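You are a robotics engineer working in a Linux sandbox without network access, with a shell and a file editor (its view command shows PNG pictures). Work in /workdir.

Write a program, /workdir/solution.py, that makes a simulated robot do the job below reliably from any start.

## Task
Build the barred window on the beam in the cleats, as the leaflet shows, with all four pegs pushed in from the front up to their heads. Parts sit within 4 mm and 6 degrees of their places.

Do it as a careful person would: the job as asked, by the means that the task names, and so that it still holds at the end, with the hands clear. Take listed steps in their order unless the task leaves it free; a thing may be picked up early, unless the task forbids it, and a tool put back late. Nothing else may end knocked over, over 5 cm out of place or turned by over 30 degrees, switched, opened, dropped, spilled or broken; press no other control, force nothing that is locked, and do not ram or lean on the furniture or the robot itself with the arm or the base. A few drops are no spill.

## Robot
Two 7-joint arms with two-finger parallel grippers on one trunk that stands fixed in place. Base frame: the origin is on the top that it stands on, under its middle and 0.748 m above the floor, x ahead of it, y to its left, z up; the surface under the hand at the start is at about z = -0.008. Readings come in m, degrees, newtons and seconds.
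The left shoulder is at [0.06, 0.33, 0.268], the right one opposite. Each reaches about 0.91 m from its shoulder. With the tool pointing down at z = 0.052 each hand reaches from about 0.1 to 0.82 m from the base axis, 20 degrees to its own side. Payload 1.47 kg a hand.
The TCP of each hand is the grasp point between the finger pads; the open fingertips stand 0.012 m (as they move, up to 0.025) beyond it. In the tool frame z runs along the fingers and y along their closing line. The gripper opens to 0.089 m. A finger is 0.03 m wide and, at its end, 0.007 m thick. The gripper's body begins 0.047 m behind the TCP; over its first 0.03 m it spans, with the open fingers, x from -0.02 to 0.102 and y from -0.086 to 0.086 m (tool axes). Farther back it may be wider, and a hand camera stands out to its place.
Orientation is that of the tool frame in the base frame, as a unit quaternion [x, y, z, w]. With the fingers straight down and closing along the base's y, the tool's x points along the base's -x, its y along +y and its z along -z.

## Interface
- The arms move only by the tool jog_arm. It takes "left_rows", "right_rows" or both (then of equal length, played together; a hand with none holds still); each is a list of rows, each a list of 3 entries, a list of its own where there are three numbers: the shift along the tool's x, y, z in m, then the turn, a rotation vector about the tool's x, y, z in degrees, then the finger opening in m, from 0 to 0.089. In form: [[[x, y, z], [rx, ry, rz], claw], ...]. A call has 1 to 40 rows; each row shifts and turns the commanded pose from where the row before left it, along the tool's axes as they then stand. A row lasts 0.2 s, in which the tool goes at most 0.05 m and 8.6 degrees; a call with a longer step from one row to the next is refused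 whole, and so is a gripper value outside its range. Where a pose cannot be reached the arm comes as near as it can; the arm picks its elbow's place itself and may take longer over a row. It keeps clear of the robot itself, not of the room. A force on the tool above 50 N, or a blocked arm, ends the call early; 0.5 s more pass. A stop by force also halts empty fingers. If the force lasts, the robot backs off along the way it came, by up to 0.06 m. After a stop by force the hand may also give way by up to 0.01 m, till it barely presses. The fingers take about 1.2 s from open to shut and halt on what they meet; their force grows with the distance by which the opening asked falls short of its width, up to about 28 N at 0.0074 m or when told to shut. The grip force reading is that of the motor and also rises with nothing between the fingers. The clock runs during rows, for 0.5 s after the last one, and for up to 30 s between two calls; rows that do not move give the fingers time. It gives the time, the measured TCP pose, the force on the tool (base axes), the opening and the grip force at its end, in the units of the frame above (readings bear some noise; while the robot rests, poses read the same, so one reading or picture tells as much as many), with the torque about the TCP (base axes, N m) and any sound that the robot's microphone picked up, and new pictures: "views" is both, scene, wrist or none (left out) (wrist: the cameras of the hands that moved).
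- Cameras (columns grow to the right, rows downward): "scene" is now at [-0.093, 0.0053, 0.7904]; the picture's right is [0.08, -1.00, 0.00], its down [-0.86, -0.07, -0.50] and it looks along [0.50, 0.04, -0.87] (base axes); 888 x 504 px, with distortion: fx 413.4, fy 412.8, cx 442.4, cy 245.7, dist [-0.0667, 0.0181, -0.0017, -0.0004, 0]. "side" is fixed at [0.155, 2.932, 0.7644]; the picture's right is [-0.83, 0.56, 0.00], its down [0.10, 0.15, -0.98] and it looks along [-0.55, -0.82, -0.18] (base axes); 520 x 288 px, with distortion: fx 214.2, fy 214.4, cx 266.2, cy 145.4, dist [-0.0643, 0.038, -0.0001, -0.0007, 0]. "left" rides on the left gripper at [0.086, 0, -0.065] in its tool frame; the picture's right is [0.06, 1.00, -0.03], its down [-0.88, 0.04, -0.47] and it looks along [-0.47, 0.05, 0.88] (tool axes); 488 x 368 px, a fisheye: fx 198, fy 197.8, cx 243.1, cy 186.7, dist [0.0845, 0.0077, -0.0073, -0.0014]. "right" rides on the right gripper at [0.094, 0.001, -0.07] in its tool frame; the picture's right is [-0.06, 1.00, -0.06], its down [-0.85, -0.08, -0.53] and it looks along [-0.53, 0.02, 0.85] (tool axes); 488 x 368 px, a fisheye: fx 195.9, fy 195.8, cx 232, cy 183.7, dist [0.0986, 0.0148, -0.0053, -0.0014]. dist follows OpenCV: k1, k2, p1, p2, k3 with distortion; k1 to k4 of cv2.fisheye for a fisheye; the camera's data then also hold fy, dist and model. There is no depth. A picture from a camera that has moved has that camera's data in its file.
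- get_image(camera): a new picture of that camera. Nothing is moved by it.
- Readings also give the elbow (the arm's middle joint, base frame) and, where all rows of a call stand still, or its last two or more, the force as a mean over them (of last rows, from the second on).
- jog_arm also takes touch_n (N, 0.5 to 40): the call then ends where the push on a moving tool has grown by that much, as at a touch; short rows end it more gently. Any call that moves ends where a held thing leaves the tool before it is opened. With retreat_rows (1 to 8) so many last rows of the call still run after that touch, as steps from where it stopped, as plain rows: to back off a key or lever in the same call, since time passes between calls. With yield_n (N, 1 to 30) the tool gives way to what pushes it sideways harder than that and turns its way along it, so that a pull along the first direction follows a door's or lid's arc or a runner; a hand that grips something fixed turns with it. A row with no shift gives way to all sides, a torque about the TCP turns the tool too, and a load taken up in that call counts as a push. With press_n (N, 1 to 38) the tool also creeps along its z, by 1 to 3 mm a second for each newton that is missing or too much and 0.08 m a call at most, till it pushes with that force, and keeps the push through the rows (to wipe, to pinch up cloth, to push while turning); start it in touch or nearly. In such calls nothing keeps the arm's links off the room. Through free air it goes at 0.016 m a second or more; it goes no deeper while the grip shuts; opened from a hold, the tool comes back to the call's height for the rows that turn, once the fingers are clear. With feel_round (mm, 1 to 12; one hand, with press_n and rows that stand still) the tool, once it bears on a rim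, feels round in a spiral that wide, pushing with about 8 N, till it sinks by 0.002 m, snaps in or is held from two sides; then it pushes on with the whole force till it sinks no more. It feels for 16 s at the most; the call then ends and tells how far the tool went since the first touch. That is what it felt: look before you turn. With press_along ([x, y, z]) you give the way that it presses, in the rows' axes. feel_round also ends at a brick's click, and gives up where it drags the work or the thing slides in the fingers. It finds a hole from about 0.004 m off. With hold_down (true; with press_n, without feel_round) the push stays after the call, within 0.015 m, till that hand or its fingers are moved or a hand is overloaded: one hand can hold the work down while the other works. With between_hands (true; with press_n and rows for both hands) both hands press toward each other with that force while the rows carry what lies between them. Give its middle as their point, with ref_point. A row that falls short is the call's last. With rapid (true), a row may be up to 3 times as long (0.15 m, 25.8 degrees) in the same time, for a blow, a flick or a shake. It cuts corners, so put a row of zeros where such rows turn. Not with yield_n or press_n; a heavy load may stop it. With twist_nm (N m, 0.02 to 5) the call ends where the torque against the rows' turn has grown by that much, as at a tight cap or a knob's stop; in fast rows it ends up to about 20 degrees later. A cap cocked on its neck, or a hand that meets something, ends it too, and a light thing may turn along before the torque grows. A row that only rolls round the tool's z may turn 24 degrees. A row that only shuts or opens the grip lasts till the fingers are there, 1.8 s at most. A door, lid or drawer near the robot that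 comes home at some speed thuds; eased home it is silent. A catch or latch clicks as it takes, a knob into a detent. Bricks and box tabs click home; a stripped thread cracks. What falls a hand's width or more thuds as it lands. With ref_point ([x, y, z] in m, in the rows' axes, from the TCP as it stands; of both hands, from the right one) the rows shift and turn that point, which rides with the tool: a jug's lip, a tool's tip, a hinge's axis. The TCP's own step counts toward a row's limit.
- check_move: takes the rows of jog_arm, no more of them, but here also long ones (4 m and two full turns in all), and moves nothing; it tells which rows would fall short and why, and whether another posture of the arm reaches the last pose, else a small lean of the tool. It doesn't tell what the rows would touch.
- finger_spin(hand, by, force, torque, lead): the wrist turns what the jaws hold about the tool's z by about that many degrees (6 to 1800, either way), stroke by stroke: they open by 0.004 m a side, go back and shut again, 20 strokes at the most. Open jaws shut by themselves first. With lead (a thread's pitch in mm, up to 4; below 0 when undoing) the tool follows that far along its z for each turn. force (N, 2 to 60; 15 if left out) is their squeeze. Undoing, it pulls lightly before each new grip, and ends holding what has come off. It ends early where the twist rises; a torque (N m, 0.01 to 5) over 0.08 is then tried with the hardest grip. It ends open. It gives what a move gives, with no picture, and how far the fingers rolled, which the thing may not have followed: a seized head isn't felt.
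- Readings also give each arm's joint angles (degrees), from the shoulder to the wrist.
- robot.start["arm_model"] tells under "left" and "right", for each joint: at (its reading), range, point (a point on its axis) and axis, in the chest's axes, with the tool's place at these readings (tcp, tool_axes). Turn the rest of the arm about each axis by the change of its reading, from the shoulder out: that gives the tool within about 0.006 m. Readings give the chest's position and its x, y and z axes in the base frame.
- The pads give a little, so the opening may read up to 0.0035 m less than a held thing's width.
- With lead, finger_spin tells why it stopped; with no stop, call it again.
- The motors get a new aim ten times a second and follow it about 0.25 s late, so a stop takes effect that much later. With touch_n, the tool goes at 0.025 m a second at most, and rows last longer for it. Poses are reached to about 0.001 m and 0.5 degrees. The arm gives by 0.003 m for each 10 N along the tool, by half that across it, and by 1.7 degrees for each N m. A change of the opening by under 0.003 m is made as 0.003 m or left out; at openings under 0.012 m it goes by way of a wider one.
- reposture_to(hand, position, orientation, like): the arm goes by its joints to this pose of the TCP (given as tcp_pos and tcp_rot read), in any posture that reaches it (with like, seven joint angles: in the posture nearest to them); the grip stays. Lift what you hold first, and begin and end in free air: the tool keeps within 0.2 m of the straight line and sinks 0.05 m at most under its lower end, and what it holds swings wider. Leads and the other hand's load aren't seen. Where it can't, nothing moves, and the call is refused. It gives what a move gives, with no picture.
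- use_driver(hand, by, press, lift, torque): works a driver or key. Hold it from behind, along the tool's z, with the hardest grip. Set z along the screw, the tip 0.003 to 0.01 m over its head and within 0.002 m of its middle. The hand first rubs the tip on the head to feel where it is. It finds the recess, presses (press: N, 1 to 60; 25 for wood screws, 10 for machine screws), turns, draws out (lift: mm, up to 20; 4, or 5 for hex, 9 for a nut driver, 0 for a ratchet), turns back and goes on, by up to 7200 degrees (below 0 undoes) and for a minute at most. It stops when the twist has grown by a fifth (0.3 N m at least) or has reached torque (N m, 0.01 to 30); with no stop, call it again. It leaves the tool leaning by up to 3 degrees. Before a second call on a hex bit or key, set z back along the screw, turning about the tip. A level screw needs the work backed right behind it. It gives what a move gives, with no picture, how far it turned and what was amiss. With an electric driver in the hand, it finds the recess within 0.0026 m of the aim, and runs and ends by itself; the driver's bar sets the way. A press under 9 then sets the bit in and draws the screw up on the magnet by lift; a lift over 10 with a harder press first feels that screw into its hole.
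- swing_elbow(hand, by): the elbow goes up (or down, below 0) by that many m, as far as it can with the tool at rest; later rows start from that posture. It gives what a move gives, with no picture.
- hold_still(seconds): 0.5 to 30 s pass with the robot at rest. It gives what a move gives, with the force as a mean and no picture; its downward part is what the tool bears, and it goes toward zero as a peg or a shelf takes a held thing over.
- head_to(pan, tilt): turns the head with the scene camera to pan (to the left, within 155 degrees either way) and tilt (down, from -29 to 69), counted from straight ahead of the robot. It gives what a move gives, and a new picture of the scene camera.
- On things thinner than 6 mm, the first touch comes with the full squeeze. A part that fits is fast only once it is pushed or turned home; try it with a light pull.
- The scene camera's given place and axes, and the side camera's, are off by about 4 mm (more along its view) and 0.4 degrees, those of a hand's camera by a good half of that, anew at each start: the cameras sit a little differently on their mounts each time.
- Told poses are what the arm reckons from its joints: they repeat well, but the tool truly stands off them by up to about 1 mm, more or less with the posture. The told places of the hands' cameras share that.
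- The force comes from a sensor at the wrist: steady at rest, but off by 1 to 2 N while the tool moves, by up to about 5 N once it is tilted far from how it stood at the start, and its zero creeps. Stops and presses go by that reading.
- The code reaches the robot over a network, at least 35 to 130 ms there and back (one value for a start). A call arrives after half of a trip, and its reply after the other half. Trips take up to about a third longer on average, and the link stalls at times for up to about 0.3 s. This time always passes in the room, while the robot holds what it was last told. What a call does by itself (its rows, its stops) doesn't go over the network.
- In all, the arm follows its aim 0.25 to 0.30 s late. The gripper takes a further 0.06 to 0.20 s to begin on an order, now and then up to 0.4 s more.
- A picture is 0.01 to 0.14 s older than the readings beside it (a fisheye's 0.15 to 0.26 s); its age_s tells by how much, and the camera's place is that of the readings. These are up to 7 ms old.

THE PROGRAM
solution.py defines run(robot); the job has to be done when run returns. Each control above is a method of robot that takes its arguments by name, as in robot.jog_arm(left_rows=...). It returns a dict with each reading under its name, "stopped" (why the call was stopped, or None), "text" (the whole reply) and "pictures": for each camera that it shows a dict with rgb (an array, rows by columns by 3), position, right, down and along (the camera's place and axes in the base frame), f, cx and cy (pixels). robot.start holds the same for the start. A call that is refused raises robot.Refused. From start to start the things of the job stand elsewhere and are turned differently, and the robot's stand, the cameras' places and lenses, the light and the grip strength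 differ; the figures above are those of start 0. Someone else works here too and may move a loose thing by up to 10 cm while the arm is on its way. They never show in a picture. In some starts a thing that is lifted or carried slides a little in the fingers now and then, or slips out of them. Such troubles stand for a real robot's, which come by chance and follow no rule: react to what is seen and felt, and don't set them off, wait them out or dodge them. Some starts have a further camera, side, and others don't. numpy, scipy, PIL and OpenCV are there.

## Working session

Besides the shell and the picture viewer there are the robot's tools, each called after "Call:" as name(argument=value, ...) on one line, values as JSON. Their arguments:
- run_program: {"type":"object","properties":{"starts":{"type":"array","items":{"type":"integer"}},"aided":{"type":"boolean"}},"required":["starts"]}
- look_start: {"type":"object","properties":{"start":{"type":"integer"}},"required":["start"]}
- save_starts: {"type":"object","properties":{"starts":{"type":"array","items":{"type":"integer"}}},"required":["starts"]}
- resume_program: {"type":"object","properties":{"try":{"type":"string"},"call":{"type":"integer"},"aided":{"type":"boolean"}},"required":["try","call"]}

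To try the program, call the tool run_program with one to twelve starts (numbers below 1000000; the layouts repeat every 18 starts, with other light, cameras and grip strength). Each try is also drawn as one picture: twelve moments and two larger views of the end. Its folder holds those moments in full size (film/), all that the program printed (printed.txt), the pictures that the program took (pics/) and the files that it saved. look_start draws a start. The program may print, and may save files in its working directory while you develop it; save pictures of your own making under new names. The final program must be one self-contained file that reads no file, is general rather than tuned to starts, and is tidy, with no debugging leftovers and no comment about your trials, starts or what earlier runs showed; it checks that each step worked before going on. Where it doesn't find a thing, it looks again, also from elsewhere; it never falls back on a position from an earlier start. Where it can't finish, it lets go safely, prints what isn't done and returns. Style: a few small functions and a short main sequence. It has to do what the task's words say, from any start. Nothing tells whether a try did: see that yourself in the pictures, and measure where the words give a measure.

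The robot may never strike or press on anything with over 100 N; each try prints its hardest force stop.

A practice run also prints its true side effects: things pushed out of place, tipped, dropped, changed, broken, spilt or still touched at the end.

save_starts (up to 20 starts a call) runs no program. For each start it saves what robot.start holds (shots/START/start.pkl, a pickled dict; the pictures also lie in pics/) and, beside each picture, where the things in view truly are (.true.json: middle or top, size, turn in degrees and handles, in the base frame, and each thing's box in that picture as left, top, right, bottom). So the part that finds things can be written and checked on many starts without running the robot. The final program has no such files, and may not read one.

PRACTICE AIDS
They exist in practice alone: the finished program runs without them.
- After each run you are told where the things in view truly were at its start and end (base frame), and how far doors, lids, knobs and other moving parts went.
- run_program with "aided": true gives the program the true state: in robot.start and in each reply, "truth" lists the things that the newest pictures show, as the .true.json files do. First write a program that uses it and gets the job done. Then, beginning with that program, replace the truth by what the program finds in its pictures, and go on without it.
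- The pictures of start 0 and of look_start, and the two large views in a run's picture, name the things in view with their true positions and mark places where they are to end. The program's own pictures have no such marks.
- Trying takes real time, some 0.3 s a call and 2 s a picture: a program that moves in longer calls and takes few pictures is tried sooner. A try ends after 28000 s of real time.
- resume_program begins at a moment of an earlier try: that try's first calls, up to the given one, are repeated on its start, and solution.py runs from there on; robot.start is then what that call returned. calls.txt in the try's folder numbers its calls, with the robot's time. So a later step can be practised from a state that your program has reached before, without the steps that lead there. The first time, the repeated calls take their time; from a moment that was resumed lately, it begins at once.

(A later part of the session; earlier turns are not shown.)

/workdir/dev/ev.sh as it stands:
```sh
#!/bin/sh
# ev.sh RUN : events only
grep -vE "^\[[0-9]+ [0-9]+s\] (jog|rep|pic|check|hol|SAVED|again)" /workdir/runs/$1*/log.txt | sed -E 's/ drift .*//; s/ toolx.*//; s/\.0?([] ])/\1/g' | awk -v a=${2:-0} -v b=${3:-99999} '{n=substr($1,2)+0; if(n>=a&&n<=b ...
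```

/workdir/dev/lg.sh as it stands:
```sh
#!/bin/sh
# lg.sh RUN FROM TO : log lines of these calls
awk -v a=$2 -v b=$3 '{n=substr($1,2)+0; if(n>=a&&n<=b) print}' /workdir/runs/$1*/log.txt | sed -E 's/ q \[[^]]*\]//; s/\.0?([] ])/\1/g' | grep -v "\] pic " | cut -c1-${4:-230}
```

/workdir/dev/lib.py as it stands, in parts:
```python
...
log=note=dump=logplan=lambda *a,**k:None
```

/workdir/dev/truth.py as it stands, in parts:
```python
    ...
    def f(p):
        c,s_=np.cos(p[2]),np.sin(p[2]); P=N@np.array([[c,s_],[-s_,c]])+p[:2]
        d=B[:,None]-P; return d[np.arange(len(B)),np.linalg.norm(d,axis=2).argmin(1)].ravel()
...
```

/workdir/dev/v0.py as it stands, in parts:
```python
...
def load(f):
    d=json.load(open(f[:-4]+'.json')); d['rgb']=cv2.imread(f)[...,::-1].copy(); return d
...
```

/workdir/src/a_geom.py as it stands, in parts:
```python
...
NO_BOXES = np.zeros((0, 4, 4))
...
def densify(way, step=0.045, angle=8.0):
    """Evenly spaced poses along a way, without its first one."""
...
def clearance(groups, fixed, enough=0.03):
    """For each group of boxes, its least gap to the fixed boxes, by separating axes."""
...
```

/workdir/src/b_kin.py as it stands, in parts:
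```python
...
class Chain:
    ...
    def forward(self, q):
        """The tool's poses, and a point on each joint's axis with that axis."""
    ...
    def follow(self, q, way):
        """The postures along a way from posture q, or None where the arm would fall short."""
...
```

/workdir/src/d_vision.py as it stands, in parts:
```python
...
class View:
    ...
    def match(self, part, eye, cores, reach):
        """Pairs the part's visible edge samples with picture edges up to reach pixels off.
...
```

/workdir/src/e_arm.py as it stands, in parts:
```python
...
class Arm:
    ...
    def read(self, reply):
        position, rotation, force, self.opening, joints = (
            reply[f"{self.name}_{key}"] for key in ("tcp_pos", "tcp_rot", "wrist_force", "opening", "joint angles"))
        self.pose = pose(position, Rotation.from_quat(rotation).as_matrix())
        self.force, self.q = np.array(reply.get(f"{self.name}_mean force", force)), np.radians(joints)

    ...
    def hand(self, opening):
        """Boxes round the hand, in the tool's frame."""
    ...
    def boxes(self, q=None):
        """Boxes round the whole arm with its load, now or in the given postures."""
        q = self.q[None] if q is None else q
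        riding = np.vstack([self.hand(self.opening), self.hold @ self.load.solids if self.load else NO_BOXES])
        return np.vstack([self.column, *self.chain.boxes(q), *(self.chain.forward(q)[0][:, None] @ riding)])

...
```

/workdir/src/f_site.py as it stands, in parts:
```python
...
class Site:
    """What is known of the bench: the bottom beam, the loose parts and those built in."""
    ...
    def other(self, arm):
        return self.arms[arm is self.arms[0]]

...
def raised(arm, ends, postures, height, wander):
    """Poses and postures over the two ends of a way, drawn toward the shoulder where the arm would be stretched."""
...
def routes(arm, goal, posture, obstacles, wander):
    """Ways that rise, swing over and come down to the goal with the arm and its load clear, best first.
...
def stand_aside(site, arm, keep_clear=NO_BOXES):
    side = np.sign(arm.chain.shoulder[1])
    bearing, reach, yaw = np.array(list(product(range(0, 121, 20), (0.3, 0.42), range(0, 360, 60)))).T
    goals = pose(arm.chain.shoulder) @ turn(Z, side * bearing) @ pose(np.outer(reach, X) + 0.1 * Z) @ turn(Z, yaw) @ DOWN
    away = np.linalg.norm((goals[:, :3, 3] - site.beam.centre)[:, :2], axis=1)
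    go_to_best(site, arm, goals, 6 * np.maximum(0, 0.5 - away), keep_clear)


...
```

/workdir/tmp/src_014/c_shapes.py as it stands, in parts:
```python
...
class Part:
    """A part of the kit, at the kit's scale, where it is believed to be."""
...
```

View /workdir/start0/pics/000_scene.png

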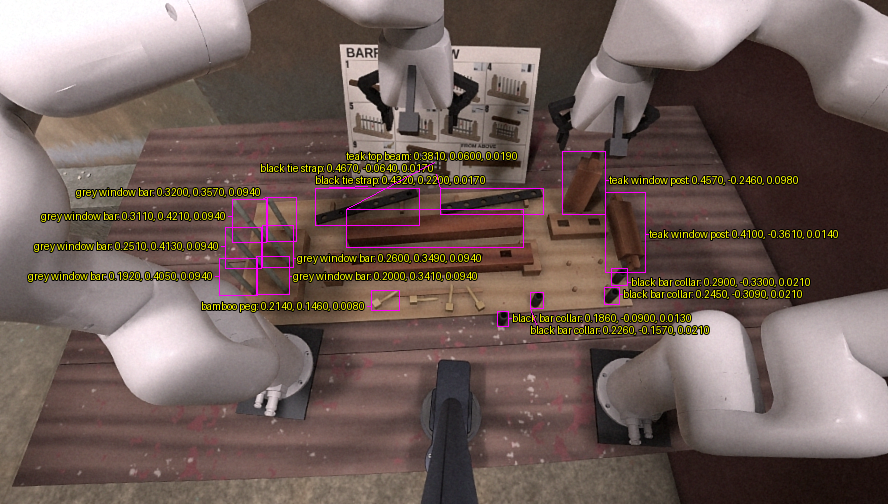

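```bash
cd /workdir && ls runs/018_start31 runs/018_start31/film | head -40; dev/ev.sh 018 | tail -40
```

```text
runs/018_start31:
calls.txt
film
film.png
log.txt
pics
printed.txt
solution.py
t_0616.pkl
v_0632.pkl

runs/018_start31/film:
00_977s.png
01_977s.png
02_977s.png
03_1029s.png
04_1029s.png
05_1029s.png
06_1029s.png
07_1029s.png
08_1029s.png
09_1063s.png
10_1063s.png
11_1063s.png
[607 978s] PLAN peg right cost 2.1 from [-0.09 -0.094 0.007] to [-0.156 -0.031 0.023] tilts 19 20
[616 992s] take peg 0.58 [1.5 0 -0.1] 3.0
[632 1015s] sight peg 0.55 [] dhold [1.7 0.7 -1.9] [0.7 0.4 0.8]
[634 1017s] P 0 went 2.1 lag -0.4 F -0.2 then -0 -0.2 top [-1.1 -0.5] beam 0.8
[635 1017s] P 1 went 4 lag -0.3 F 0 then 0.1 -0.1 top [-1.7 -0.5] beam 0.9
[636 1017s] P 2 went 6.2 lag -0.5 F 0 then -0 -0.3 top [-2 -0.5] beam 0.7
[637 1017s] P 3 went 8 lag -0.1 F 0.4 then 0.4 -0.1 top [-2.9 -0.9] beam 0.8
[638 1017s] P 4 went 8.2 lag 1.7 F 2.8 then 2.8 1.7 top [-2.5 -3.6] beam 0.6
[639 1017s] P 5 went 9.2 lag 2.8 F 4.2 then 4.2 2.7 top [-2.4 -4.6] beam 0.6
[640 1017s] P 6 went 11 lag 3.2 F 4.4 then 4.3 2.9 top [-2.5 -4.7] beam 0.9
[641 1017s] P 7 went 12.5 lag 3.5 F 4.5 then 4.6 3.4 top [-2.6 -3.8] beam 0.9
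[642 1017s] P 8 went 15.2 lag 2.8 F 4.6 then 4.6 2.7 top [-2.8 -4.6] beam 1.1
[643 1017s] P 9 went 16.5 lag 3.5 F 4.4 then 4.5 3.4 top [-3.3 -5] beam 1.2
[644 1017s] P 10 went 19.3 lag 2.7 F 4.9 then 4.7 2.6 top [-3 -6.2] beam 1.1
[645 1017s] P 11 went 20.8 lag 3 F 4.8 then 4.8 3 top [-3.2 -5.8] beam 1.0
[646 1017s] P 12 went 22.7 lag 3.2 F 4.6 then 4.6 3.1 top [-3.1 -6.2] beam 1.1
[647 1017s] P 13 went 25.2 lag 2.8 F 4.7 then 4.6 2.7 top [-3.4 -5.6] beam 1.1
[648 1017s] P 14 went 26.2 lag 3.7 F 4.7 then 4.7 3.6 top [-3 -6.4] beam 1.2
[649 1017s] P 15 went 28.8 lag 3.1 F 4.9 then 4.7 3 top [-2.5 -7.4] beam 0.9
[650 1017s] P 16 went 30.2 lag 3.6 F 4.8 then 4.6 3.6 top [-2.2 -7.8] beam 0.9
[651 1017s] P 17 went 33 lag 3.2 F 4.7 then 4.4 2.9 top [-2.4 -7.4] beam 1.1
[653 1063s] PLAN peg right cost 1.7 from [0.081 -0.096 0.008] to [0.156 -0.031 0.195] tilts 2 0
[653 1063s] Traceback (most recent call last): File "solution.py", line 1734, in run try: _run(spy) ~~~~^^^^^ File "solution.py", 
```

```bash
cd /workdir && cat runs/01[0-8]*/log.txt | grep -E "\] (jog|rep)" | sed -E 's/.* q \[[^]]*\]//' | sed -E 's/[0-9]+(\.[0-9]+)?/N/g' | sort | uniq -c | sort -rn | cut -c1-420 | head -20; python -c "
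import json;d=json.load(open('shots/0/pics/000_scene.true.json'))
for t in (d if isinstance(d,list) else d['things']): print({k:v for k,v in t.items() if k!='box'})
" | cut -c1-220 | grep -v "bar\b\|collar" | head -20
```

```text
   1626 
     28  stopped in row N (left hand): TOUCH
      8  stopped in row N (right hand): TOUCH
      5  ['the left tool went since the first touch: [-N, -N, -N]']
      3 [N Ns] reposture_to REFUSED it found no way there; nothing moved
      3  ['the left tool went since the first touch: [N, -N, N]']
      3  ['the left tool went since the first touch: [N, -N, -N]']
      3  ['the left tool went since the first touch: [-N, -N, N]']
      2  stopped in row N (left hand): the held thing left the tool; the commanded pose is now the measured one ['heard: thud']
      2  stopped in row N (left hand): it sank and bears again, or is held from two sides; the commanded pose is now the measured one ['the left tool went since the first touch: [-N, -N, -N]']
      2  ['the left tool went since the first touch: [-N, N, -N]']
      1  stopped in row N (right hand): the held thing left the tool; the commanded pose is now the measured one ['heard: thud']
      1  stopped in row N (right hand): the held thing left the tool; the commanded pose is now the measured one
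      1  stopped in row N (left hand): the held thing left the tool; the commanded pose is now the measured one
      1  stopped in row N (left hand): it sank and bears again, or is held from two sides; the commanded pose is now the measured one ['the left tool went since the first touch: [N, -N, -N]']
      1  ['the right tool went since the first touch: [N, -N, -N]']
      1  ['the left tool went since the first touch: [N, N, -N]']
      1  ['the left tool went since the first touch: [-N, N, N]']
      1  ['heard: thud']
{'name': 'teak window post', 'centre': [0.41, -0.361, 0.014], 'size': [0.033, 0.046, 0.195], 'yaw': 97.0, 'tilt': 89, 'foot_top_z': [-0.008, 0.035]}
{'name': 'teak window post', 'centre': [0.457, -0.246, 0.098], 'size': [0.033, 0.046, 0.195], 'yaw': -16.0, 'tilt': 0, 'foot_top_z': [0.001, 0.196]}
{'name': 'black tie strap', 'centre': [0.432, 0.22, 0.017], 'size': [0.238, 0.023, 0.006], 'yaw': 113.0, 'tilt': 0, 'foot_top_z': [0.014, 0.019]}
{'name': 'black tie strap', 'centre': [0.467, -0.064, 0.017], 'size': [0.238, 0.023, 0.006], 'yaw': -74.0, 'tilt': 0, 'foot_top_z': [0.014, 0.019]}
{'name': 'teak top beam', 'centre': [0.381, 0.06, 0.019], 'size': [0.381, 0.046, 0.037], 'yaw': 99.0, 'tilt': 0, 'foot_top_z': [0.001, 0.038]}
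{'name': 'bamboo peg', 'centre': [0.214, 0.146, 0.008], 'size': [0.015, 0.059, 0.015], 'yaw': -140.0, 'tilt': 0, 'foot_top_z': [0.001, 0.016]}
```

```bash
cd /workdir && dev/ev.sh 017 | head -40; dev/lg.sh 017 628 660 200
```

```text
[607 978s] PLAN peg right cost 2.1 from [-0.09 -0.094 0.007] to [-0.156 -0.031 0.023] tilts 19 20
[616 992s] take peg 0.57 [2.1 0 -0] 2.7
[631 1013s] sight peg 0.47 [] dhold [-0.2 -0.5 0.2] [-0 -2.7 -1.1]
[634 1015s] sight peg 0.57 [] dhold [1.9 0.2 1.2] [0.3 -0.9 0.4]
[637 1022s] out 28.5 of 45 goal 21 20
[645 1031s] SEEN peg 0.6 [-0.8 -28.9 1.3] [0.1 0.4 1.1]
[645 1031s] PUSH right 1.4 [[-0.91 -0 0.41] [-0.29 0.71 -0.65]]
[651 1052s] TROUBLE the arm was stopped on its way
[657 1061s] SEEN peg 0.72 [-0.3 0.2 0.2] [0.6 -0.1 0.2]
[657 1061s] PLAN peg left cost 2.3 from [0.04 -0.08 0.008] to [0.156 -0.031 0.023] tilts 21 20
[669 1078s] take peg 0.27 [0.3 -0.1 -0.2] 1.5
[669 1078s] TROUBLE a peg is no longer where it was
[681 1094s] locate peg 0.48 [-0.187 -0.071 -0.98 0.116 0.005 0.228]
[701 1116s] locate peg 0.51 [0.528 -0.015 0.849 0.155 0.04 0.067]
[701 1116s] PLAN peg right cost 2.7 from [-0.049 -0.092 0.007] to [0.156 -0.031 0.023] tilts 21 20
[708 1130s] take peg 0.41 [1 -0.9 0] 2.3
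[723 1149s] sight peg 0.65 [] dhold [2.2 -0.9 -2.7] [-0.5 1.1 0.1]
[726 1152s] sight peg 0.79 [] dhold [-1.1 -0.6 1.7] [-0.5 -1.2 0.5]
[729 1159s] out 20.8 of 45 goal 15 20
[740 1174s] SEEN peg 0.74 [0.1 -21.5 0.6] [0.8 -1.9 0.9]
[740 1174s] PUSH right 1.2 [[-1 -0 0.07] [-0.05 0.71 -0.71]]
[760 1214s] SEEN peg 0.23 [5.8 -42.3 0.6] [-0.5 0.2 0.6]
[780 1240s] locate peg 0.55 [0.003 0.069 -0.998 0.044 -0.064 0.011]
[797 1270s] locate peg 0.56 [0.048 -0.116 -0.992 0.079 -0.008 0.226]
[797 1270s] PLAN peg left cost 3.4 from [0.079 -0.008 0.226] to [0.156 -0.031 0.023] tilts 23 20
[801 1286s] take peg 0.15 [-0.9 2.4 0.1] 6.5
[801 1286s] TROUBLE a peg is no longer where it was
[807 1296s] SEEN peg 0.28 [-4.3 0.9 1.4] [-0.2 -0.5 0.1]
[827 1320s] locate peg 0.65 [-0.207 -0.248 -0.946 -0.127 0.033 0.223]
[841 1340s] locate peg 0.46 [-0.728 0.083 0.681 -0.174 0.045 0.05]
[841 1340s] PLAN peg right cost 4.2 from [0.155 0.04 0.067] to [0.156 -0.031 0.023] tilts 51 50
[850 1358s] take peg 0.06 [-0.8 -1 0.1] 0.7
[850 1358s] TROUBLE a peg is no longer where it was
[862 1375s] SEEN peg 0.22 [-2.1 -1.3 2.7] [-0.7 -0.1 0.5]
[879 1395s] locate peg 0.32 [-0.069 0.89 0.452 0.07 0.202 0.001]
[888 1415s] locate peg 0.31 [-0.002 -0.08 -0.997 0.018 0.238 -0.002]
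[933 1466s] locate peg 0.55 [-0.396 -0.52 0.757 0.404 -0.303 0.033]
[947 1496s] locate peg 0.45 [-0.351 0.795 0.495 0.43 -0.304 0.029]
[947 1496s] PLAN peg right cost 6.4 from [0.081 -0.096 0.008] to [0.156 -0.031 0.023] tilts 49 50
[954 1513s] take peg 0.3 [3.9 -4.9 -0] 1.6
[629 1013s] jog left 34 p [-357.9 -50.3 76.4] t79 e [0.1 0.3 0.1] [-0.1 -0.2 -0.1] F [0 0.9 -0.6] M [-0.04 -0.08 -0.11] w 26.0
[631 1013s] sight peg 0.47 [] dhold [-0.2 -0.5 0.2] [-0 -2.7 -1.1] drift [[0 0 0]]
[632 1015s] jog right 3 p [-157.1 -98.4 45.2] t18 e [-0.4 -0.1 -0.1] [0.3 -0 -0] F [-0.7 0.2 0.3] M [-0.02 -0.12 -0.04] w 15.2
[634 1015s] sight peg 0.57 [] dhold [1.9 0.2 1.2] [0.3 -0.9 0.4] drift [[0 0 0]]
[635 1017s] jog right 3 p [-157.1 -96.9 47.6] t17 e [-0.7 -0 0.7] [0.2 -0.2 0.2] F [-0.5 0 0.4] M [0 -0.1 -0.03] w 15.2
[636 1020s] jog right 17 {'touch_n': 7} p [-156.8 -78.4 47.3] t17 e [-0.5 -15.1 0.4] [0.4 -0.1 0] F [-1.1 2.7 0.2] M [0.04 -0.11 -0.01] w 15.2 stopped in row 12 (right hand): TOUCH
[637 1022s] jog right 8 {'touch_n': 20} p [-157.2 -71.9 47.3] t16 e [-0.4 -8.4 -0] [-0.2 -0.2 0.2] F [0.6 -5 1.8] M [-0.05 -0.12 -0.09] w 15.2
[637 1022s] out 28.5 of 45 goal 21 20
[638 1024s] jog right 1 p [-157 -71.4 47.3] t16 e [0.3 0.4 0] [-0.2 -0.2 0.2] F [-0.6 -0.1 0.3] M [0.01 -0.12 -0.03] w 23.2
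[639 1026s] jog right 7 p [-156.1 -102.8 58.8] t16 e [1.1 5.7 -1] [-0.2 -0.2 0.2] F [-0.7 0.2 0.4] M [-0.03 -0.12 -0.03] w 23.2
[641 1028s] jog left 8 p [-273.9 -133.7 55] t77 e [0.9 0.3 0.1] [-0 -0.3 0] F [0.3 0.8 -0.5] M [-0.01 -0.07 -0.05] w 26.0
[644 1031s] jog right 10 p [-155.4 -82.1 119.8] t40 e [0.1 -0.9 0.5] [-0.1 -0.2 -0.1] F [-1.5 0.2 0.4] M [-0.04 -0.22 -0.11] w 23.2
[645 1031s] SEEN peg 0.6 [-0.8 -28.9 1.3] [0.1 0.4 1.1]
[645 1031s] PUSH right 1.4 [[-0.91 -0 0.41] [-0.29 0.71 -0.65]]
[646 1033s] jog right 1 p [-155.3 -82.1 119.8] t40 e [0.2 -0.9 0.5] [-0.1 -0.2 -0.1] F [-1.6 0.2 0.1] M [-0.02 -0.2 -0.12] w 0.0
[648 1039s] jog right 26 p [-152.4 -99 33] t50 e [-0.7 -0 0.4] [0 0.1 0.1] F [-1.9 0.9 1] M [-0.16 -0.25 -0.16] w 0.0
[649 1045s] jog right 26 {'touch_n': 36} p [-151.9 -74.3 32.4] t50 e [-0.2 -36.2 -0.2] [-0.1 0.1 0.4] F [-1.3 -4 0.3] M [-0.16 -0.25 -0.2] w 0.0
[650 1051s] jog right 25 {'touch_n': 36} p [-152.5 -59.6 31.8] t49 e [-0.8 -21.5 -0.8] [-0.8 -0.2 1.5] F [7.4 -24.1 3.5] M [-0.11 -0.25 -0.3] w 0.0
[651 1052s] jog right 4 p [-151.9 -74.6 33] t51 e [-0.2 24.4 0.4] [0.7 0.3 -1.6] F [-2.1 0.9 0.8] M [-0.16 -0.25 -0.19] w 0.0
[651 1052s] TROUBLE the arm was stopped on its way
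[653 1056s] jog left 12 p [-255.3 10.5 78.8] t54 e [0.5 -0.3 0.5] [-0.1 -0.3 -0] F [-0.4 0.6 -0.5] M [-0.1 -0.08 -0.04] w 26.0
[656 1061s] jog right 23 p [-119.6 -89 124.8] t44 e [-0.1 0.1 0.1] [-0 0 0.3] F [-1.8 0.7 0.7] M [-0.13 -0.22 -0.16] w 0.0
[657 1061s] SEEN peg 0.72 [-0.3 0.2 0.2] [0.6 -0.1 0.2]
[657 1061s] SAVED 16
[657 1061s] PLAN peg left cost 2.3 from [0.04 -0.08 0.008] to [0.156 -0.031 0.023] tilts 21 20 toolx [-0 -0.9 -0.3] [70 8 -2 145 -34 38 -48] [71 14 -3 135 -40 26 -82]
[659 1066s] jog right 5 p [-119.7 -89.3 329.9] t44 e [-0.2 -0.2 0.1] [-0 0 0.3] F [-1.5 0.8 0.9] M [-0.16 -0.23 -0.13] w 0.0
[660 1068s] rep right 0 p [518.2 170.5 368] t0 e [0.4 -0 0.3] [0.1 0.1 0.1] F [0.3 0 0.1] M [0.02 0.01 0.01] w 0.0
```

```bash
cd /workdir && ls runs/017_start31/*.pkl | tr '\n' ' '; cat dev/show.py dev/lib.py; cat tmp/fake.py tmp/tp.py
```

```text
runs/017_start31/c_0645.pkl runs/017_start31/c_0657.pkl runs/017_start31/c_0740.pkl runs/017_start31/c_0760.pkl runs/017_start31/c_0807.pkl runs/017_start31/c_0862.pkl runs/017_start31/c_0968.pkl runs/017_start31/c_0997.pkl runs/017_start31/l_0701.pkl runs/017_start31/l_0797.pkl runs/017_start31/l_0841.pkl runs/017_start31/l_0947.pkl runs/017_start31/l_1076.pkl runs/017_start31/state_0657.pkl runs/017_start31/state_0968.pkl runs/017_start31/t_0616.pkl runs/017_start31/t_0669.pkl runs/017_start31/t_0708.pkl runs/017_start31/t_0801.pkl runs/017_start31/t_0850.pkl runs/017_start31/t_0954.pkl runs/017_start31/t_0980.pkl runs/017_start31/v_0631.pkl runs/017_start31/v_0634.pkl runs/017_start31/v_0723.pkl runs/017_start31/v_0726.pkl # show.py scale cols dumps...
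exec(open('/workdir/dev/lib.py').read())
ims=[]
for f in sys.argv[3:]:
    views,parts,allp,tools=load_dump(f)
    ims+=[overlay(v,parts,float(sys.argv[1])) for v in views]
sheet(ims,int(sys.argv[2]))
import glob,pickle,time,types,sys,os
exec(compile(''.join(open(f).read() for f in sorted(glob.glob('/workdir/src/*.py'))),'SRC','exec'))
sys.path.insert(0,'/workdir/dev')
import truth as TR
np.set_printoptions(precision=4,suppress=True,linewidth=200)
def mkviews(dumps,arms=None):
    arms=arms or {n:types.SimpleNamespace(name=n,camera_error=np.zeros(6)) for n in ('left','right')}
    return [View(d['picture'],arms[d['arm']],d['hands']) for d in dumps],arms
def load_survey(d):
    D=pickle.load(open(d+'/survey.pkl','rb')); far,arms=mkviews(D['views']); close,_=mkviews(D['close'],arms)
    beam=Part('beam',*D['beam'])
    fit([(beam,beam.pose,spread(8,(0,0,2)))],far,reaches=(5,4,3,2),calibrate=True)
    sup=fit([(beam,beam.pose,spread(8,(0,0,2)))],far+close,reaches=(6,4,3,2,1.5,1.5),calibrate=True)
    return far,close,arms,beam,sup[0]
COL={'beam':(0,255,0),'top beam':(0,255,255),'post':(255,255,0),'bar':(0,0,255),'collar':(255,0,255),'strap':(255,128,0),'peg':(0,0,255)}
def overlay(v,parts,k=2,boxes=(),gamma=0.8,label=''):
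    im=cv2.resize((255*(v.picture['rgb'][...,::-1]/255.)**gamma).astype(np.uint8),None,fx=k,fy=k,interpolation=cv2.INTER_CUBIC)
    cores=np.vstack([p.cores() for p in parts]) if parts else NO_BOXES
    for p in parts:
        pts=v.match(p,v.eye,cores,1.5)[0]
        for u in v.project(pts)[0]: cv2.circle(im,tuple(np.rint(((u+0.5)*k-0.5)*8).astype(int)),8,COL[p.kind],-1,cv2.LINE_AA,3)
    for b in boxes:
        e=block_edges(np.eye(4))[:,:3]; uv,ins=v.project(carry(b,e))
        for u in uv[ins]: im[int((u[1]+.5)*k),int((u[0]+.5)*k)]=(255,255,255)
    im=cv2.rotate(im,cv2.ROTATE_180); cv2.putText(im,'%s %s %s'%(v.picture.get('n',''),v.arm.name,label),(5,18),0,0.6,(0,255,255),2); return im
def sheet(ims,cols,out='/workdir/tmp/m.png'):
    ims=list(ims)
    while len(ims)%cols: ims.append(ims[0]*0)
    cv2.imwrite(out,np.vstack([np.hstack(ims[i:i+cols]) for i in range(0,len(ims),cols)]))
def load_dump(f):
    D=pickle.load(open(f,'rb'))
    for d in D['views']: d['picture']['rgb']=cv2.imdecode(d['picture']['rgb'],1)
    views,arms=mkviews(D['views'])
    for v,d in zip(views,D['views']): v.arm.camera_error=d['err']
    mk=lambda l:[Part(k,np.array(p),s) for k,p,s in l]
    return views,mk(D['parts']),mk(D['all']),D['tools']
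log=note=dump=logplan=lambda *a,**k:None
# a kinematic stand-in for the robot: arms jump to their goals
exec(open('/workdir/tmp/tp.py').read().split("if __name__")[0])
def _travel(site,arm,goal,q,*a): arm.aim=arm.pose=goal; arm.q=q
travel=_travel
exec(open('/workdir/dev/lib.py').read())
log=lambda *a:None
def fake_site(s):
    site=Site(types.SimpleNamespace(start=pickle.load(open(f'/workdir/shots/{s}/start.pkl','rb'))))
    W,sc,a=TR.window(s); site.beam=Part('beam',W,sc); site.keep_out=NO_BOXES
    for k,ts in TR.things(s).items():
        for t in ts:
            if 'bottom' in t['name']: continue
            kind={'beam':'top beam'}.get(k,k)
            if kind not in KIT: continue
            R=turn(Z,t['yaw'])
            if t['tilt']>30:
                h=t['foot_top_z'][1]-t['foot_top_z'][0]
                opts=[turn(Z,t['yaw'])@turn(X,t['tilt']),turn(Z,t['yaw'])@turn(Y,t['tilt'])]
                R=min(opts,key=lambda R:abs(np.ptp(carry(R,CORNERS*np.array(t['size'])/2)[:,2])-h))
            p=Part(kind,pose(t['centre'])@R,sc)
            if kind=='peg': p.pose=p.pose@shift(y=-0.024*sc)
            site.loose.append(p)
    return site
if __name__=='__main__':
  for s in map(int,sys.argv[1:]):
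    site=fake_site(s); sc=site.beam.scale; out='%d:'%s; t=time.time()
    fmt=lambda p:'--' if not p else '%s%.1f(%.0f,%.0f%s)'%(p.arm.name[0],p.cost,lean(-(p.part.pose@p.take)[:3,2]),lean(-(p.place.seat@p.give)[:3,2]),',%.0f'%(p.release*1000) if p.release else '')
    steps=[('post',x,0,0.115,.03,0) for x in (-POST_X,POST_X)]+[('bar',x,0,0.115,0.02,0) for x in BAR_X[::-1]]
    for z in (0,0.05): steps+=[('collar',x,0,0.062+z,0.171-z,0.14-z) for x in BAR_X[[0,5]]]+[('strap',0,0,0.087+z,0.127-z,0.09-z)]
    steps+=[('top beam',0,0,0.21,0.03,0)]+[('peg',x,-0.033,z,0.048,0.026) for z in (0.024,0.206) for x in (-POST_X,POST_X)]
    tb=[p for p in site.loose if p.kind=='top beam'][0]
    p=plan_stopover(site,tb,Place(site.at(0,0,0.21),Z,0.03),0); out+=' park '+fmt(p)
    if p: tb.pose=p.place.seat; out+=str((inverse(site.beam.pose)@tb.pose)[:2,3].round(2))
    for kind,x,y,z,entry,rel in steps:
        place=Place(site.at(x,y,z),-site.beam.pose[:3,1] if y else Z,entry*sc,rel*sc); c=[p for p in site.loose if p.kind==kind]
        if not c: continue
        b=cheapest((plan_move(site,p,place,site.obstacles(p),0) for p in c),2.5)
        if kind!='bar' or not b or b.cost>2.5: out+=' '+kind[:2]+' '+fmt(b)
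        if not b or b.cost>4.5:
            b2=cheapest((plan_stopover(site,p,place,0) for p in c),99); out+='/'+fmt(b2); b=b2 or b
        p=b.part if b else c[0]; site.loose.remove(p); p.pose=place.seat; site.built.append(p)
    print(out,'%.0fs'%(time.time()-t),flush=True)
```

```bash
cd /workdir && python dev/show.py 1 3 runs/017_start31/l_0701.pkl && cp tmp/m.png tmp/m1.png; python dev/show.py 1.5 2 runs/017_start31/t_0669.pkl runs/017_start31/t_0708.pkl
```

```text
(no output)
```

View /workdir/tmp/m1.png

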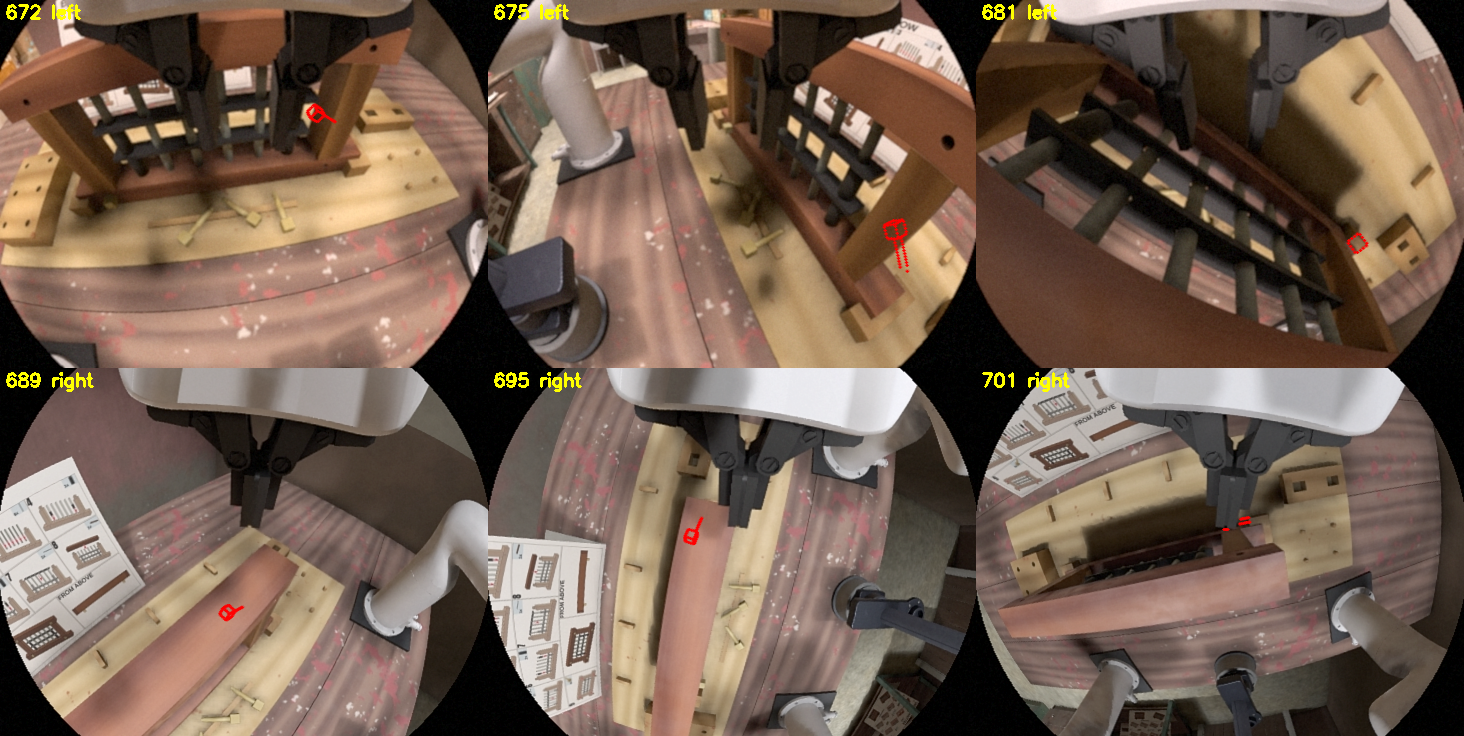

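```bash
cd /workdir && grep -E "^\[(62[0-9]|63[0-3]|65[1-9]) " runs/018_start31/log.txt | grep -v " P " | cut -c1-260 | tail -14; tail -1 runs/018_start31/log.txt | cut -c1-1500
```

```text
[623 1000s] jog left 1 p [-623.8 -134.8 367.8] t0 e [0.1 0.2 0.1] [-0. 0.3 0.1] F [-0.1 0.1 -0.3] M [-0.02 -0.02 0.01] w 26.0 q [-58 -11 -2 106 0 85 61]
[624 1003s] rep left 0 p [-580.8 -551.7 367.2] t0 e [-0.8 1. -0.5] [-0.1 0.3 0.1] F [-0.1 0.2 -0.4] M [-0.03 -0. 0.01] w 25.7 q [-113 -11 -6 106 -1 85 1]
[626 1005s] jog left 3 p [-579.8 -552.9 367.] t0 e [0.3 -0.2 -0.7] [-0.1 0.3 0.3] F [-0.2 -0.1 -0.5] M [0.01 -0.04 0.01] w 26.0 q [-113 -11 -6 106 -1 85 1]
[628 1007s] jog right 6 p [-155.3 -99. 45.6] t20 e [0.8 0.2 -0.6] [-0. -0.1 -0.2] F [-0.9 0.2 0.6] M [-0.05 -0.15 -0.06] w 15.2 q [57 37 22 100 -45 51 -68]
[630 1015s] jog left 34 p [-358.3 -50.9 75.6] t79 e [-0.3 -0.4 -0.7] [0. 0.2 0.2] F [0.2 0.8 -0.6] M [-0.04 -0.08 -0.08] w 26.0 q [-88 35 32 132 31 83 -156]
[631 1015s] pic right
[632 1015s] pic left
[632 1015s] sight peg 0.55 [] dhold [1.7 0.7 -1.9] [0.7 0.4 0.8] drift [[0. 0. 0.]]
[633 1017s] jog right 3 p [-155.4 -95.8 45.] t21 e [0. 0.1 0.] [0.2 0.1 -0.1] F [-0.7 0.1 0.5] M [-0.03 -0.12 -0.04] w 15.2 q [57 37 22 101 -46 50 -68]
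[651 1017s] pic left
[652 1061s] jog right 1 p [-156.1 -62.7 45.1] t20 e [-0.6 -2.8 0.1] [-0.2 0.1 -0.1] F [-0.7 0.2 0.4] M [-0.04 -0.12 -0.04] w 23.2 q [54 38 22 100 -46 49 -72]
[653 1063s] jog right 7 p [-155.4 -96.7 57.5] t20 e [-0.1 0.8 0.3] [-0.3 0. -0.] F [-0.9 0.3 0.5] M [-0.04 -0.16 -0.05] w 23.2 q [56 36 23 101 -45 51 -69]
[653 1063s] PLAN peg right cost 1.7 from [0.081 -0.096 0.008] to [0.156 -0.031 0.195] tilts 2 0 toolx [-0. -1. -0.] [63. 4. -0. 151. -5. 26. -112.] [48. -28. -0. 145. -0. 63. -127.]
[653 1063s] Traceback (most recent call last): File "solution.py", line 1734, in run try: _run(spy) ~~~~^^^^^ File "solution.py", line 1548, in run build_in(site, "peg", pl[3], 0) ~~~~~~~~^^^^^^^^^^^^^^^^^^^^^^^ File "solution.py", line 1468, in build_in carry
[653 1063s] Traceback (most recent call last): File "solution.py", line 1734, in run try: _run(spy) ~~~~^^^^^ File "solution.py", line 1548, in run build_in(site, "peg", pl[3], 0) ~~~~~~~~^^^^^^^^^^^^^^^^^^^^^^^ File "solution.py", line 1468, in build_in carry_out(site, plan) ~~~~~~~~~^^^^^^^^^^^^ File "solution.py", line 1452, in carry_out take(site, plan) ~~~~^^^^^^^^^^^^ File "solution.py", line 1194, in take stand_aside(site, site.other(arm), arm.boxes(np.linspace(plan.q_take, plan.q_give, 4))) ~~~~~~~~~~~^^^^^^^^^^^^^^^^^^^^^^^^^^^^^^^^^^^^^^^^^^^^^^^^^^^^^^^^^^^^^^^^^^^^^^^^^^^^ File "solution.py", line 913, in stand_aside go_to_best(site, arm, goals, 6 * np.maximum(0, 0.5 - away), keep_clear) ~~~~~~~~~~^^^^^^^^^^^^^^^^^^^^^^^^^^^^^^^^^^^^^^^^^^^^^^^^^^^^^^^^^^^^^ File "solution.py", line 881, in go_to_best raise NoWay("there is no place for the hand") <run_path>.NoWay: there is no place for the hand
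```

```bash
cd /workdir && cat > dev/replay.py <<'EOF'
# site_at(run, call): rebuilds the Site of a run at a call (state file + joint readings from the log)
exec(open('/workdir/dev/lib.py').read())
import re
def site_at(run,call,state=None):
    d=glob.glob('/workdir/runs/%s*'%run)[0]; s=int(d.split('start')[1])
    fs=[f for f in sorted(glob.glob(d+'/state_*.pkl')) if int(f[-8:-4])<=call]
    st=pickle.load(open(state or fs[-1],'rb'))
    start=pickle.load(open('/workdir/shots/%d/start.pkl'%(s if os.path.exists('/workdir/shots/%d'%s) else s%18),'rb')); start['arm_model']=st['model']
    site=Site(types.SimpleNamespace(start=start)); mk=lambda l:[Part(k,np.array(p),s) for k,p,s in l]
    site.beam,site.loose,site.built,site.keep_out=mk(st['beam'])[0],mk(st['loose']),mk(st['built']),NO_BOXES; site.leaflet=np.array(st['leaflet'])
    for a,e,m in zip(site.arms,st['err'],st['mount']):
        a.camera_error,a.mount=np.array(e),np.array(m)
        for l in open(d+'/log.txt'):
            m=re.match(r'\[(\d+) \d+s\] (?:jog|rep) %s .* w ([\d.]+) q \[([^\]]*)\]'%a.name,l)
            if m and int(m[1])<=call: a.opening=float(m[2])/1000; a.q=np.radians(list(map(float,m[3].split())))
        a.pose=a.aim=a.chain.forward(a.q[None])[0][0]
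    return site
EOF
cat > tmp/r1.py <<'EOF'
exec(open('/workdir/dev/replay.py').read())
site=site_at('018',653,'/workdir/runs/014_start31/state_0604.pkl'); L,R=site.arms
kc=R.boxes(np.radians(np.linspace([63,4,0,151,-5,26,-112],[48,-28,0,145,0,63,-127],4)))
def travel(site,arm,goal,posture,keep_clear=NO_BOXES):
    obstacles = np.vstack([site.obstacles(arm.load), site.other(arm).boxes(), keep_clear])
    print('goal',goal[:3,3].round(2),np.degrees(posture).round(),np.degrees(arm.q).round())
    riding=arm.hand(arm.opening)
    for height in (0,0.18,0.33,0.44):
        ends, q, reached = raised(arm, np.array([arm.aim, goal]), np.array([arm.q, posture]), height, 0)
        swing = np.linspace(*q, int(np.abs(q[1] - q[0]).max() / 0.4) + 2)
        way = [arm.aim, ends[0], *arm.chain.forward(swing)[0][1:-1], ends[1], goal]
        gaps = clearance(densify(way, 0.012, 5)[:, None] @ riding, np.vstack([obstacles, arm.column]))
        tr=arm.chain.follow(arm.q, way)
        print(height,reached,gaps[:4],gaps.min(),tr is not None and clearance(arm.chain.boxes(tr), obstacles)[:5])
    print(len(routes(arm,goal,posture,obstacles,0)))
stand_aside(site,L,kc)
EOF
OMP_NUM_THREADS=1 python tmp/r1.py
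```

```text
goal [0.11 0.63 0.37] [ -37.  -40.  -27.  124.  -17.   93. -160.] [ -88.   35.   32.  132.   31.   83. -156.]
0 True [0.0177 0.0192 0.0208 0.0222] 0.017697211026568224 [0.03   0.03   0.03   0.03   0.0293]
0.18 True [0.0292 0.03   0.03   0.03  ] 0.029200701751351088 [0.03   0.03   0.03   0.0295 0.0215]
0.33 True [0.0292 0.03   0.03   0.03  ] 0.02922136632307032 [0.03   0.03   0.03   0.025  0.0169]
0.44 True [0.0294 0.03   0.03   0.03  ] 0.029424030914408428 [0.03   0.03   0.03   0.0231 0.0147]
0
```

```bash
cd /workdir && sed -i 's/        print(height,reached.*/        if tr is not None: g=np.array([[clearance(arm.chain.boxes(tr)[:,k:k+1],o[None]).min() for o in obstacles] for k in range(3)]); k,j=np.unravel_index(g.argmin(),g.shape); print(height,gaps.min().round(3),g.min().round(3),k,j,len(obstacles),obstacles[j][:3,3],np.degrees(tr[-1]).round())/; s/    print(len(routes.*/    print(len(routes(arm,goal,posture,obstacles,0))); raise NoWay/' tmp/r1.py && OMP_NUM_THREADS=1 python tmp/r1.py 2>&1 | head -24
```

```text
goal [0.11 0.63 0.37] [ -37.  -40.  -27.  124.  -17.   93. -160.] [ -88.   35.   32.  132.   31.   83. -156.]
0 0.018 -0.016 0 64 75 [0.1998 0.2266 0.228 ] [ -60.  -35.  -13.  124.   -8.   90. -171.]
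0.18 0.029 -0.022 0 64 75 [0.1998 0.2266 0.228 ] [ -61.  -35.  -13.  124.   -7.   90. -172.]
0.33 0.029 -0.039 0 64 75 [0.1998 0.2266 0.228 ] [ -61.  -35.  -13.  124.   -7.   90. -171.]
0.44 0.029 -0.032 0 64 75 [0.1998 0.2266 0.228 ] [ -60.  -35.  -14.  124.   -8.   90. -171.]
0
goal [0.21 0.59 0.37] [ -17.  -40.  -27.  124.  -17.   93. -160.] [ -88.   35.   32.  132.   31.   83. -156.]
0 0.018 -0.009 0 64 75 [0.1998 0.2266 0.228 ] [ -41.  -35.  -13.  124.   -7.   90. -172.]
0.18 0.029 -0.016 0 64 75 [0.1998 0.2266 0.228 ] [ -41.  -35.  -13.  124.   -7.   90. -172.]
0.33 0.029 -0.031 0 64 75 [0.1998 0.2266 0.228 ] [ -41.  -35.  -13.  124.   -7.   90. -172.]
0.44 0.029 -0.032 0 64 75 [0.1998 0.2266 0.228 ] [ -40.  -35.  -14.  124.   -8.   90. -171.]
0
goal [0.01 0.63 0.37] [  38.  -96.  -21.  112.  -54.  154. -151.] [ -88.   35.   32.  132.   31.   83. -156.]
0 0.018 -0.02 0 64 75 [0.1998 0.2266 0.228 ] [  12.  -83.  -35.  116.  -50.  132. -172.]
0.18 0.029 -0.029 0 64 75 [0.1998 0.2266 0.228 ] [  12.  -83.  -35.  116.  -50.  132. -172.]
0.33 0.029 -0.033 0 64 75 [0.1998 0.2266 0.228 ] [  12.  -83.  -35.  116.  -50.  132. -172.]
0.44 0.029 -0.029 0 64 75 [0.1998 0.2266 0.228 ] [  15.  -85.  -33.  116.  -51.  135. -169.]
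0
goal [-0.09  0.59  0.37] [  18.  -96.  -21.  112.  -54.  154. -151.] [ -88.   35.   32.  132.   31.   83. -156.]
0 0.018 -0.021 0 64 75 [0.1998 0.2266 0.228 ] [  -8.  -83.  -35.  116.  -50.  132. -172.]
0.18 0.029 -0.031 0 64 75 [0.1998 0.2266 0.228 ] [  -8.  -83.  -35.  116.  -50.  132. -172.]
0.33 0.029 -0.035 0 64 75 [0.1998 0.2266 0.228 ] [  -8.  -83.  -35.  116.  -50.  132. -172.]
0.44 0.029 -0.031 0 64 75 [0.1998 0.2266 0.228 ] [  -5.  -85.  -33.  116.  -51.  135. -169.]
0
```

```bash
cd /workdir && for k in post bar collar strap top peg; do echo -n "$k: "; cat runs/01[1-8]*/log.txt | grep "\] take $k" | sed -E 's/.*take [a-z ]+ ([0-9.]+) .*/\1/' | sort -n | tr '\n' ' '; echo; done | cut -c1-260; for k in post bar collar strap top peg; do echo -n "sight $k: "; cat runs/01[3-8]*/log.txt | grep "\] sight $k" | sed -E 's/.*sight [a-z ]+ \[?([0-9.]+).*/\1/' | sort -n | tr '\n' ' '; echo; done | cut -c1-200
```

```text
post: 0.18 0.2 0.21 0.5 0.55 0.59 0.67 0.72 0.73 0.75 0.75 0.79 0.8 0.82 0.83 0.83 0.84 0.85 0.85 0.88 
bar: 0.5 0.54 0.56 0.57 0.57 0.58 0.58 0.59 0.6 0.61 0.61 0.64 0.64 0.66 0.66 0.68 0.7 
collar: 0.45 0.51 0.52 0.57 0.57 0.58 0.59 0.65 0.67 0.68 
strap: 0.8 0.82 0.83 0.85 0.88 
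top: 0.54 0.58 0.59 0.6 0.6 0.61 0.66 0.67 0.72 0.76 0.8 
peg: 0.06 0.15 0.27 0.3 0.33 0.41 0.54 0.57 0.58 
sight post: 0.73 0.75 0.78 0.78 0.79 0.79 0.81 0.82 0.82 0.84 
sight bar: 0.39 0.49 0.66 0.66 0.69 0.71 0.72 0.73 0.73 0.74 0.74 0.74 0.74 0.74 0.75 0.76 0.76 0.76 0.76 0.77 0.77 0.77 0.78 0.78 0.79 0.79 0.79 0.8 0.8 0.8 0.8 0.81 0.82 0.82 0.83 
sight collar: 0.54 0.55 0.55 0.56 0.57 0.58 0.58 0.6 0.61 0.61 0.61 0.62 0.62 0.62 0.62 0.63 0.63 0.63 0.63 0.64 0.64 0.65 0.66 0.66 0.67 0.67 0.69 0.69 0.7 0.7 0.71 0.71 0.72 0.72 0.73 0.75 
sight strap: 0.77 0.78 0.79 0.8 0.81 0.81 
sight top: 0.85 0.9 
sight peg: 0.47 0.55 0.57 0.65 0.79 
```

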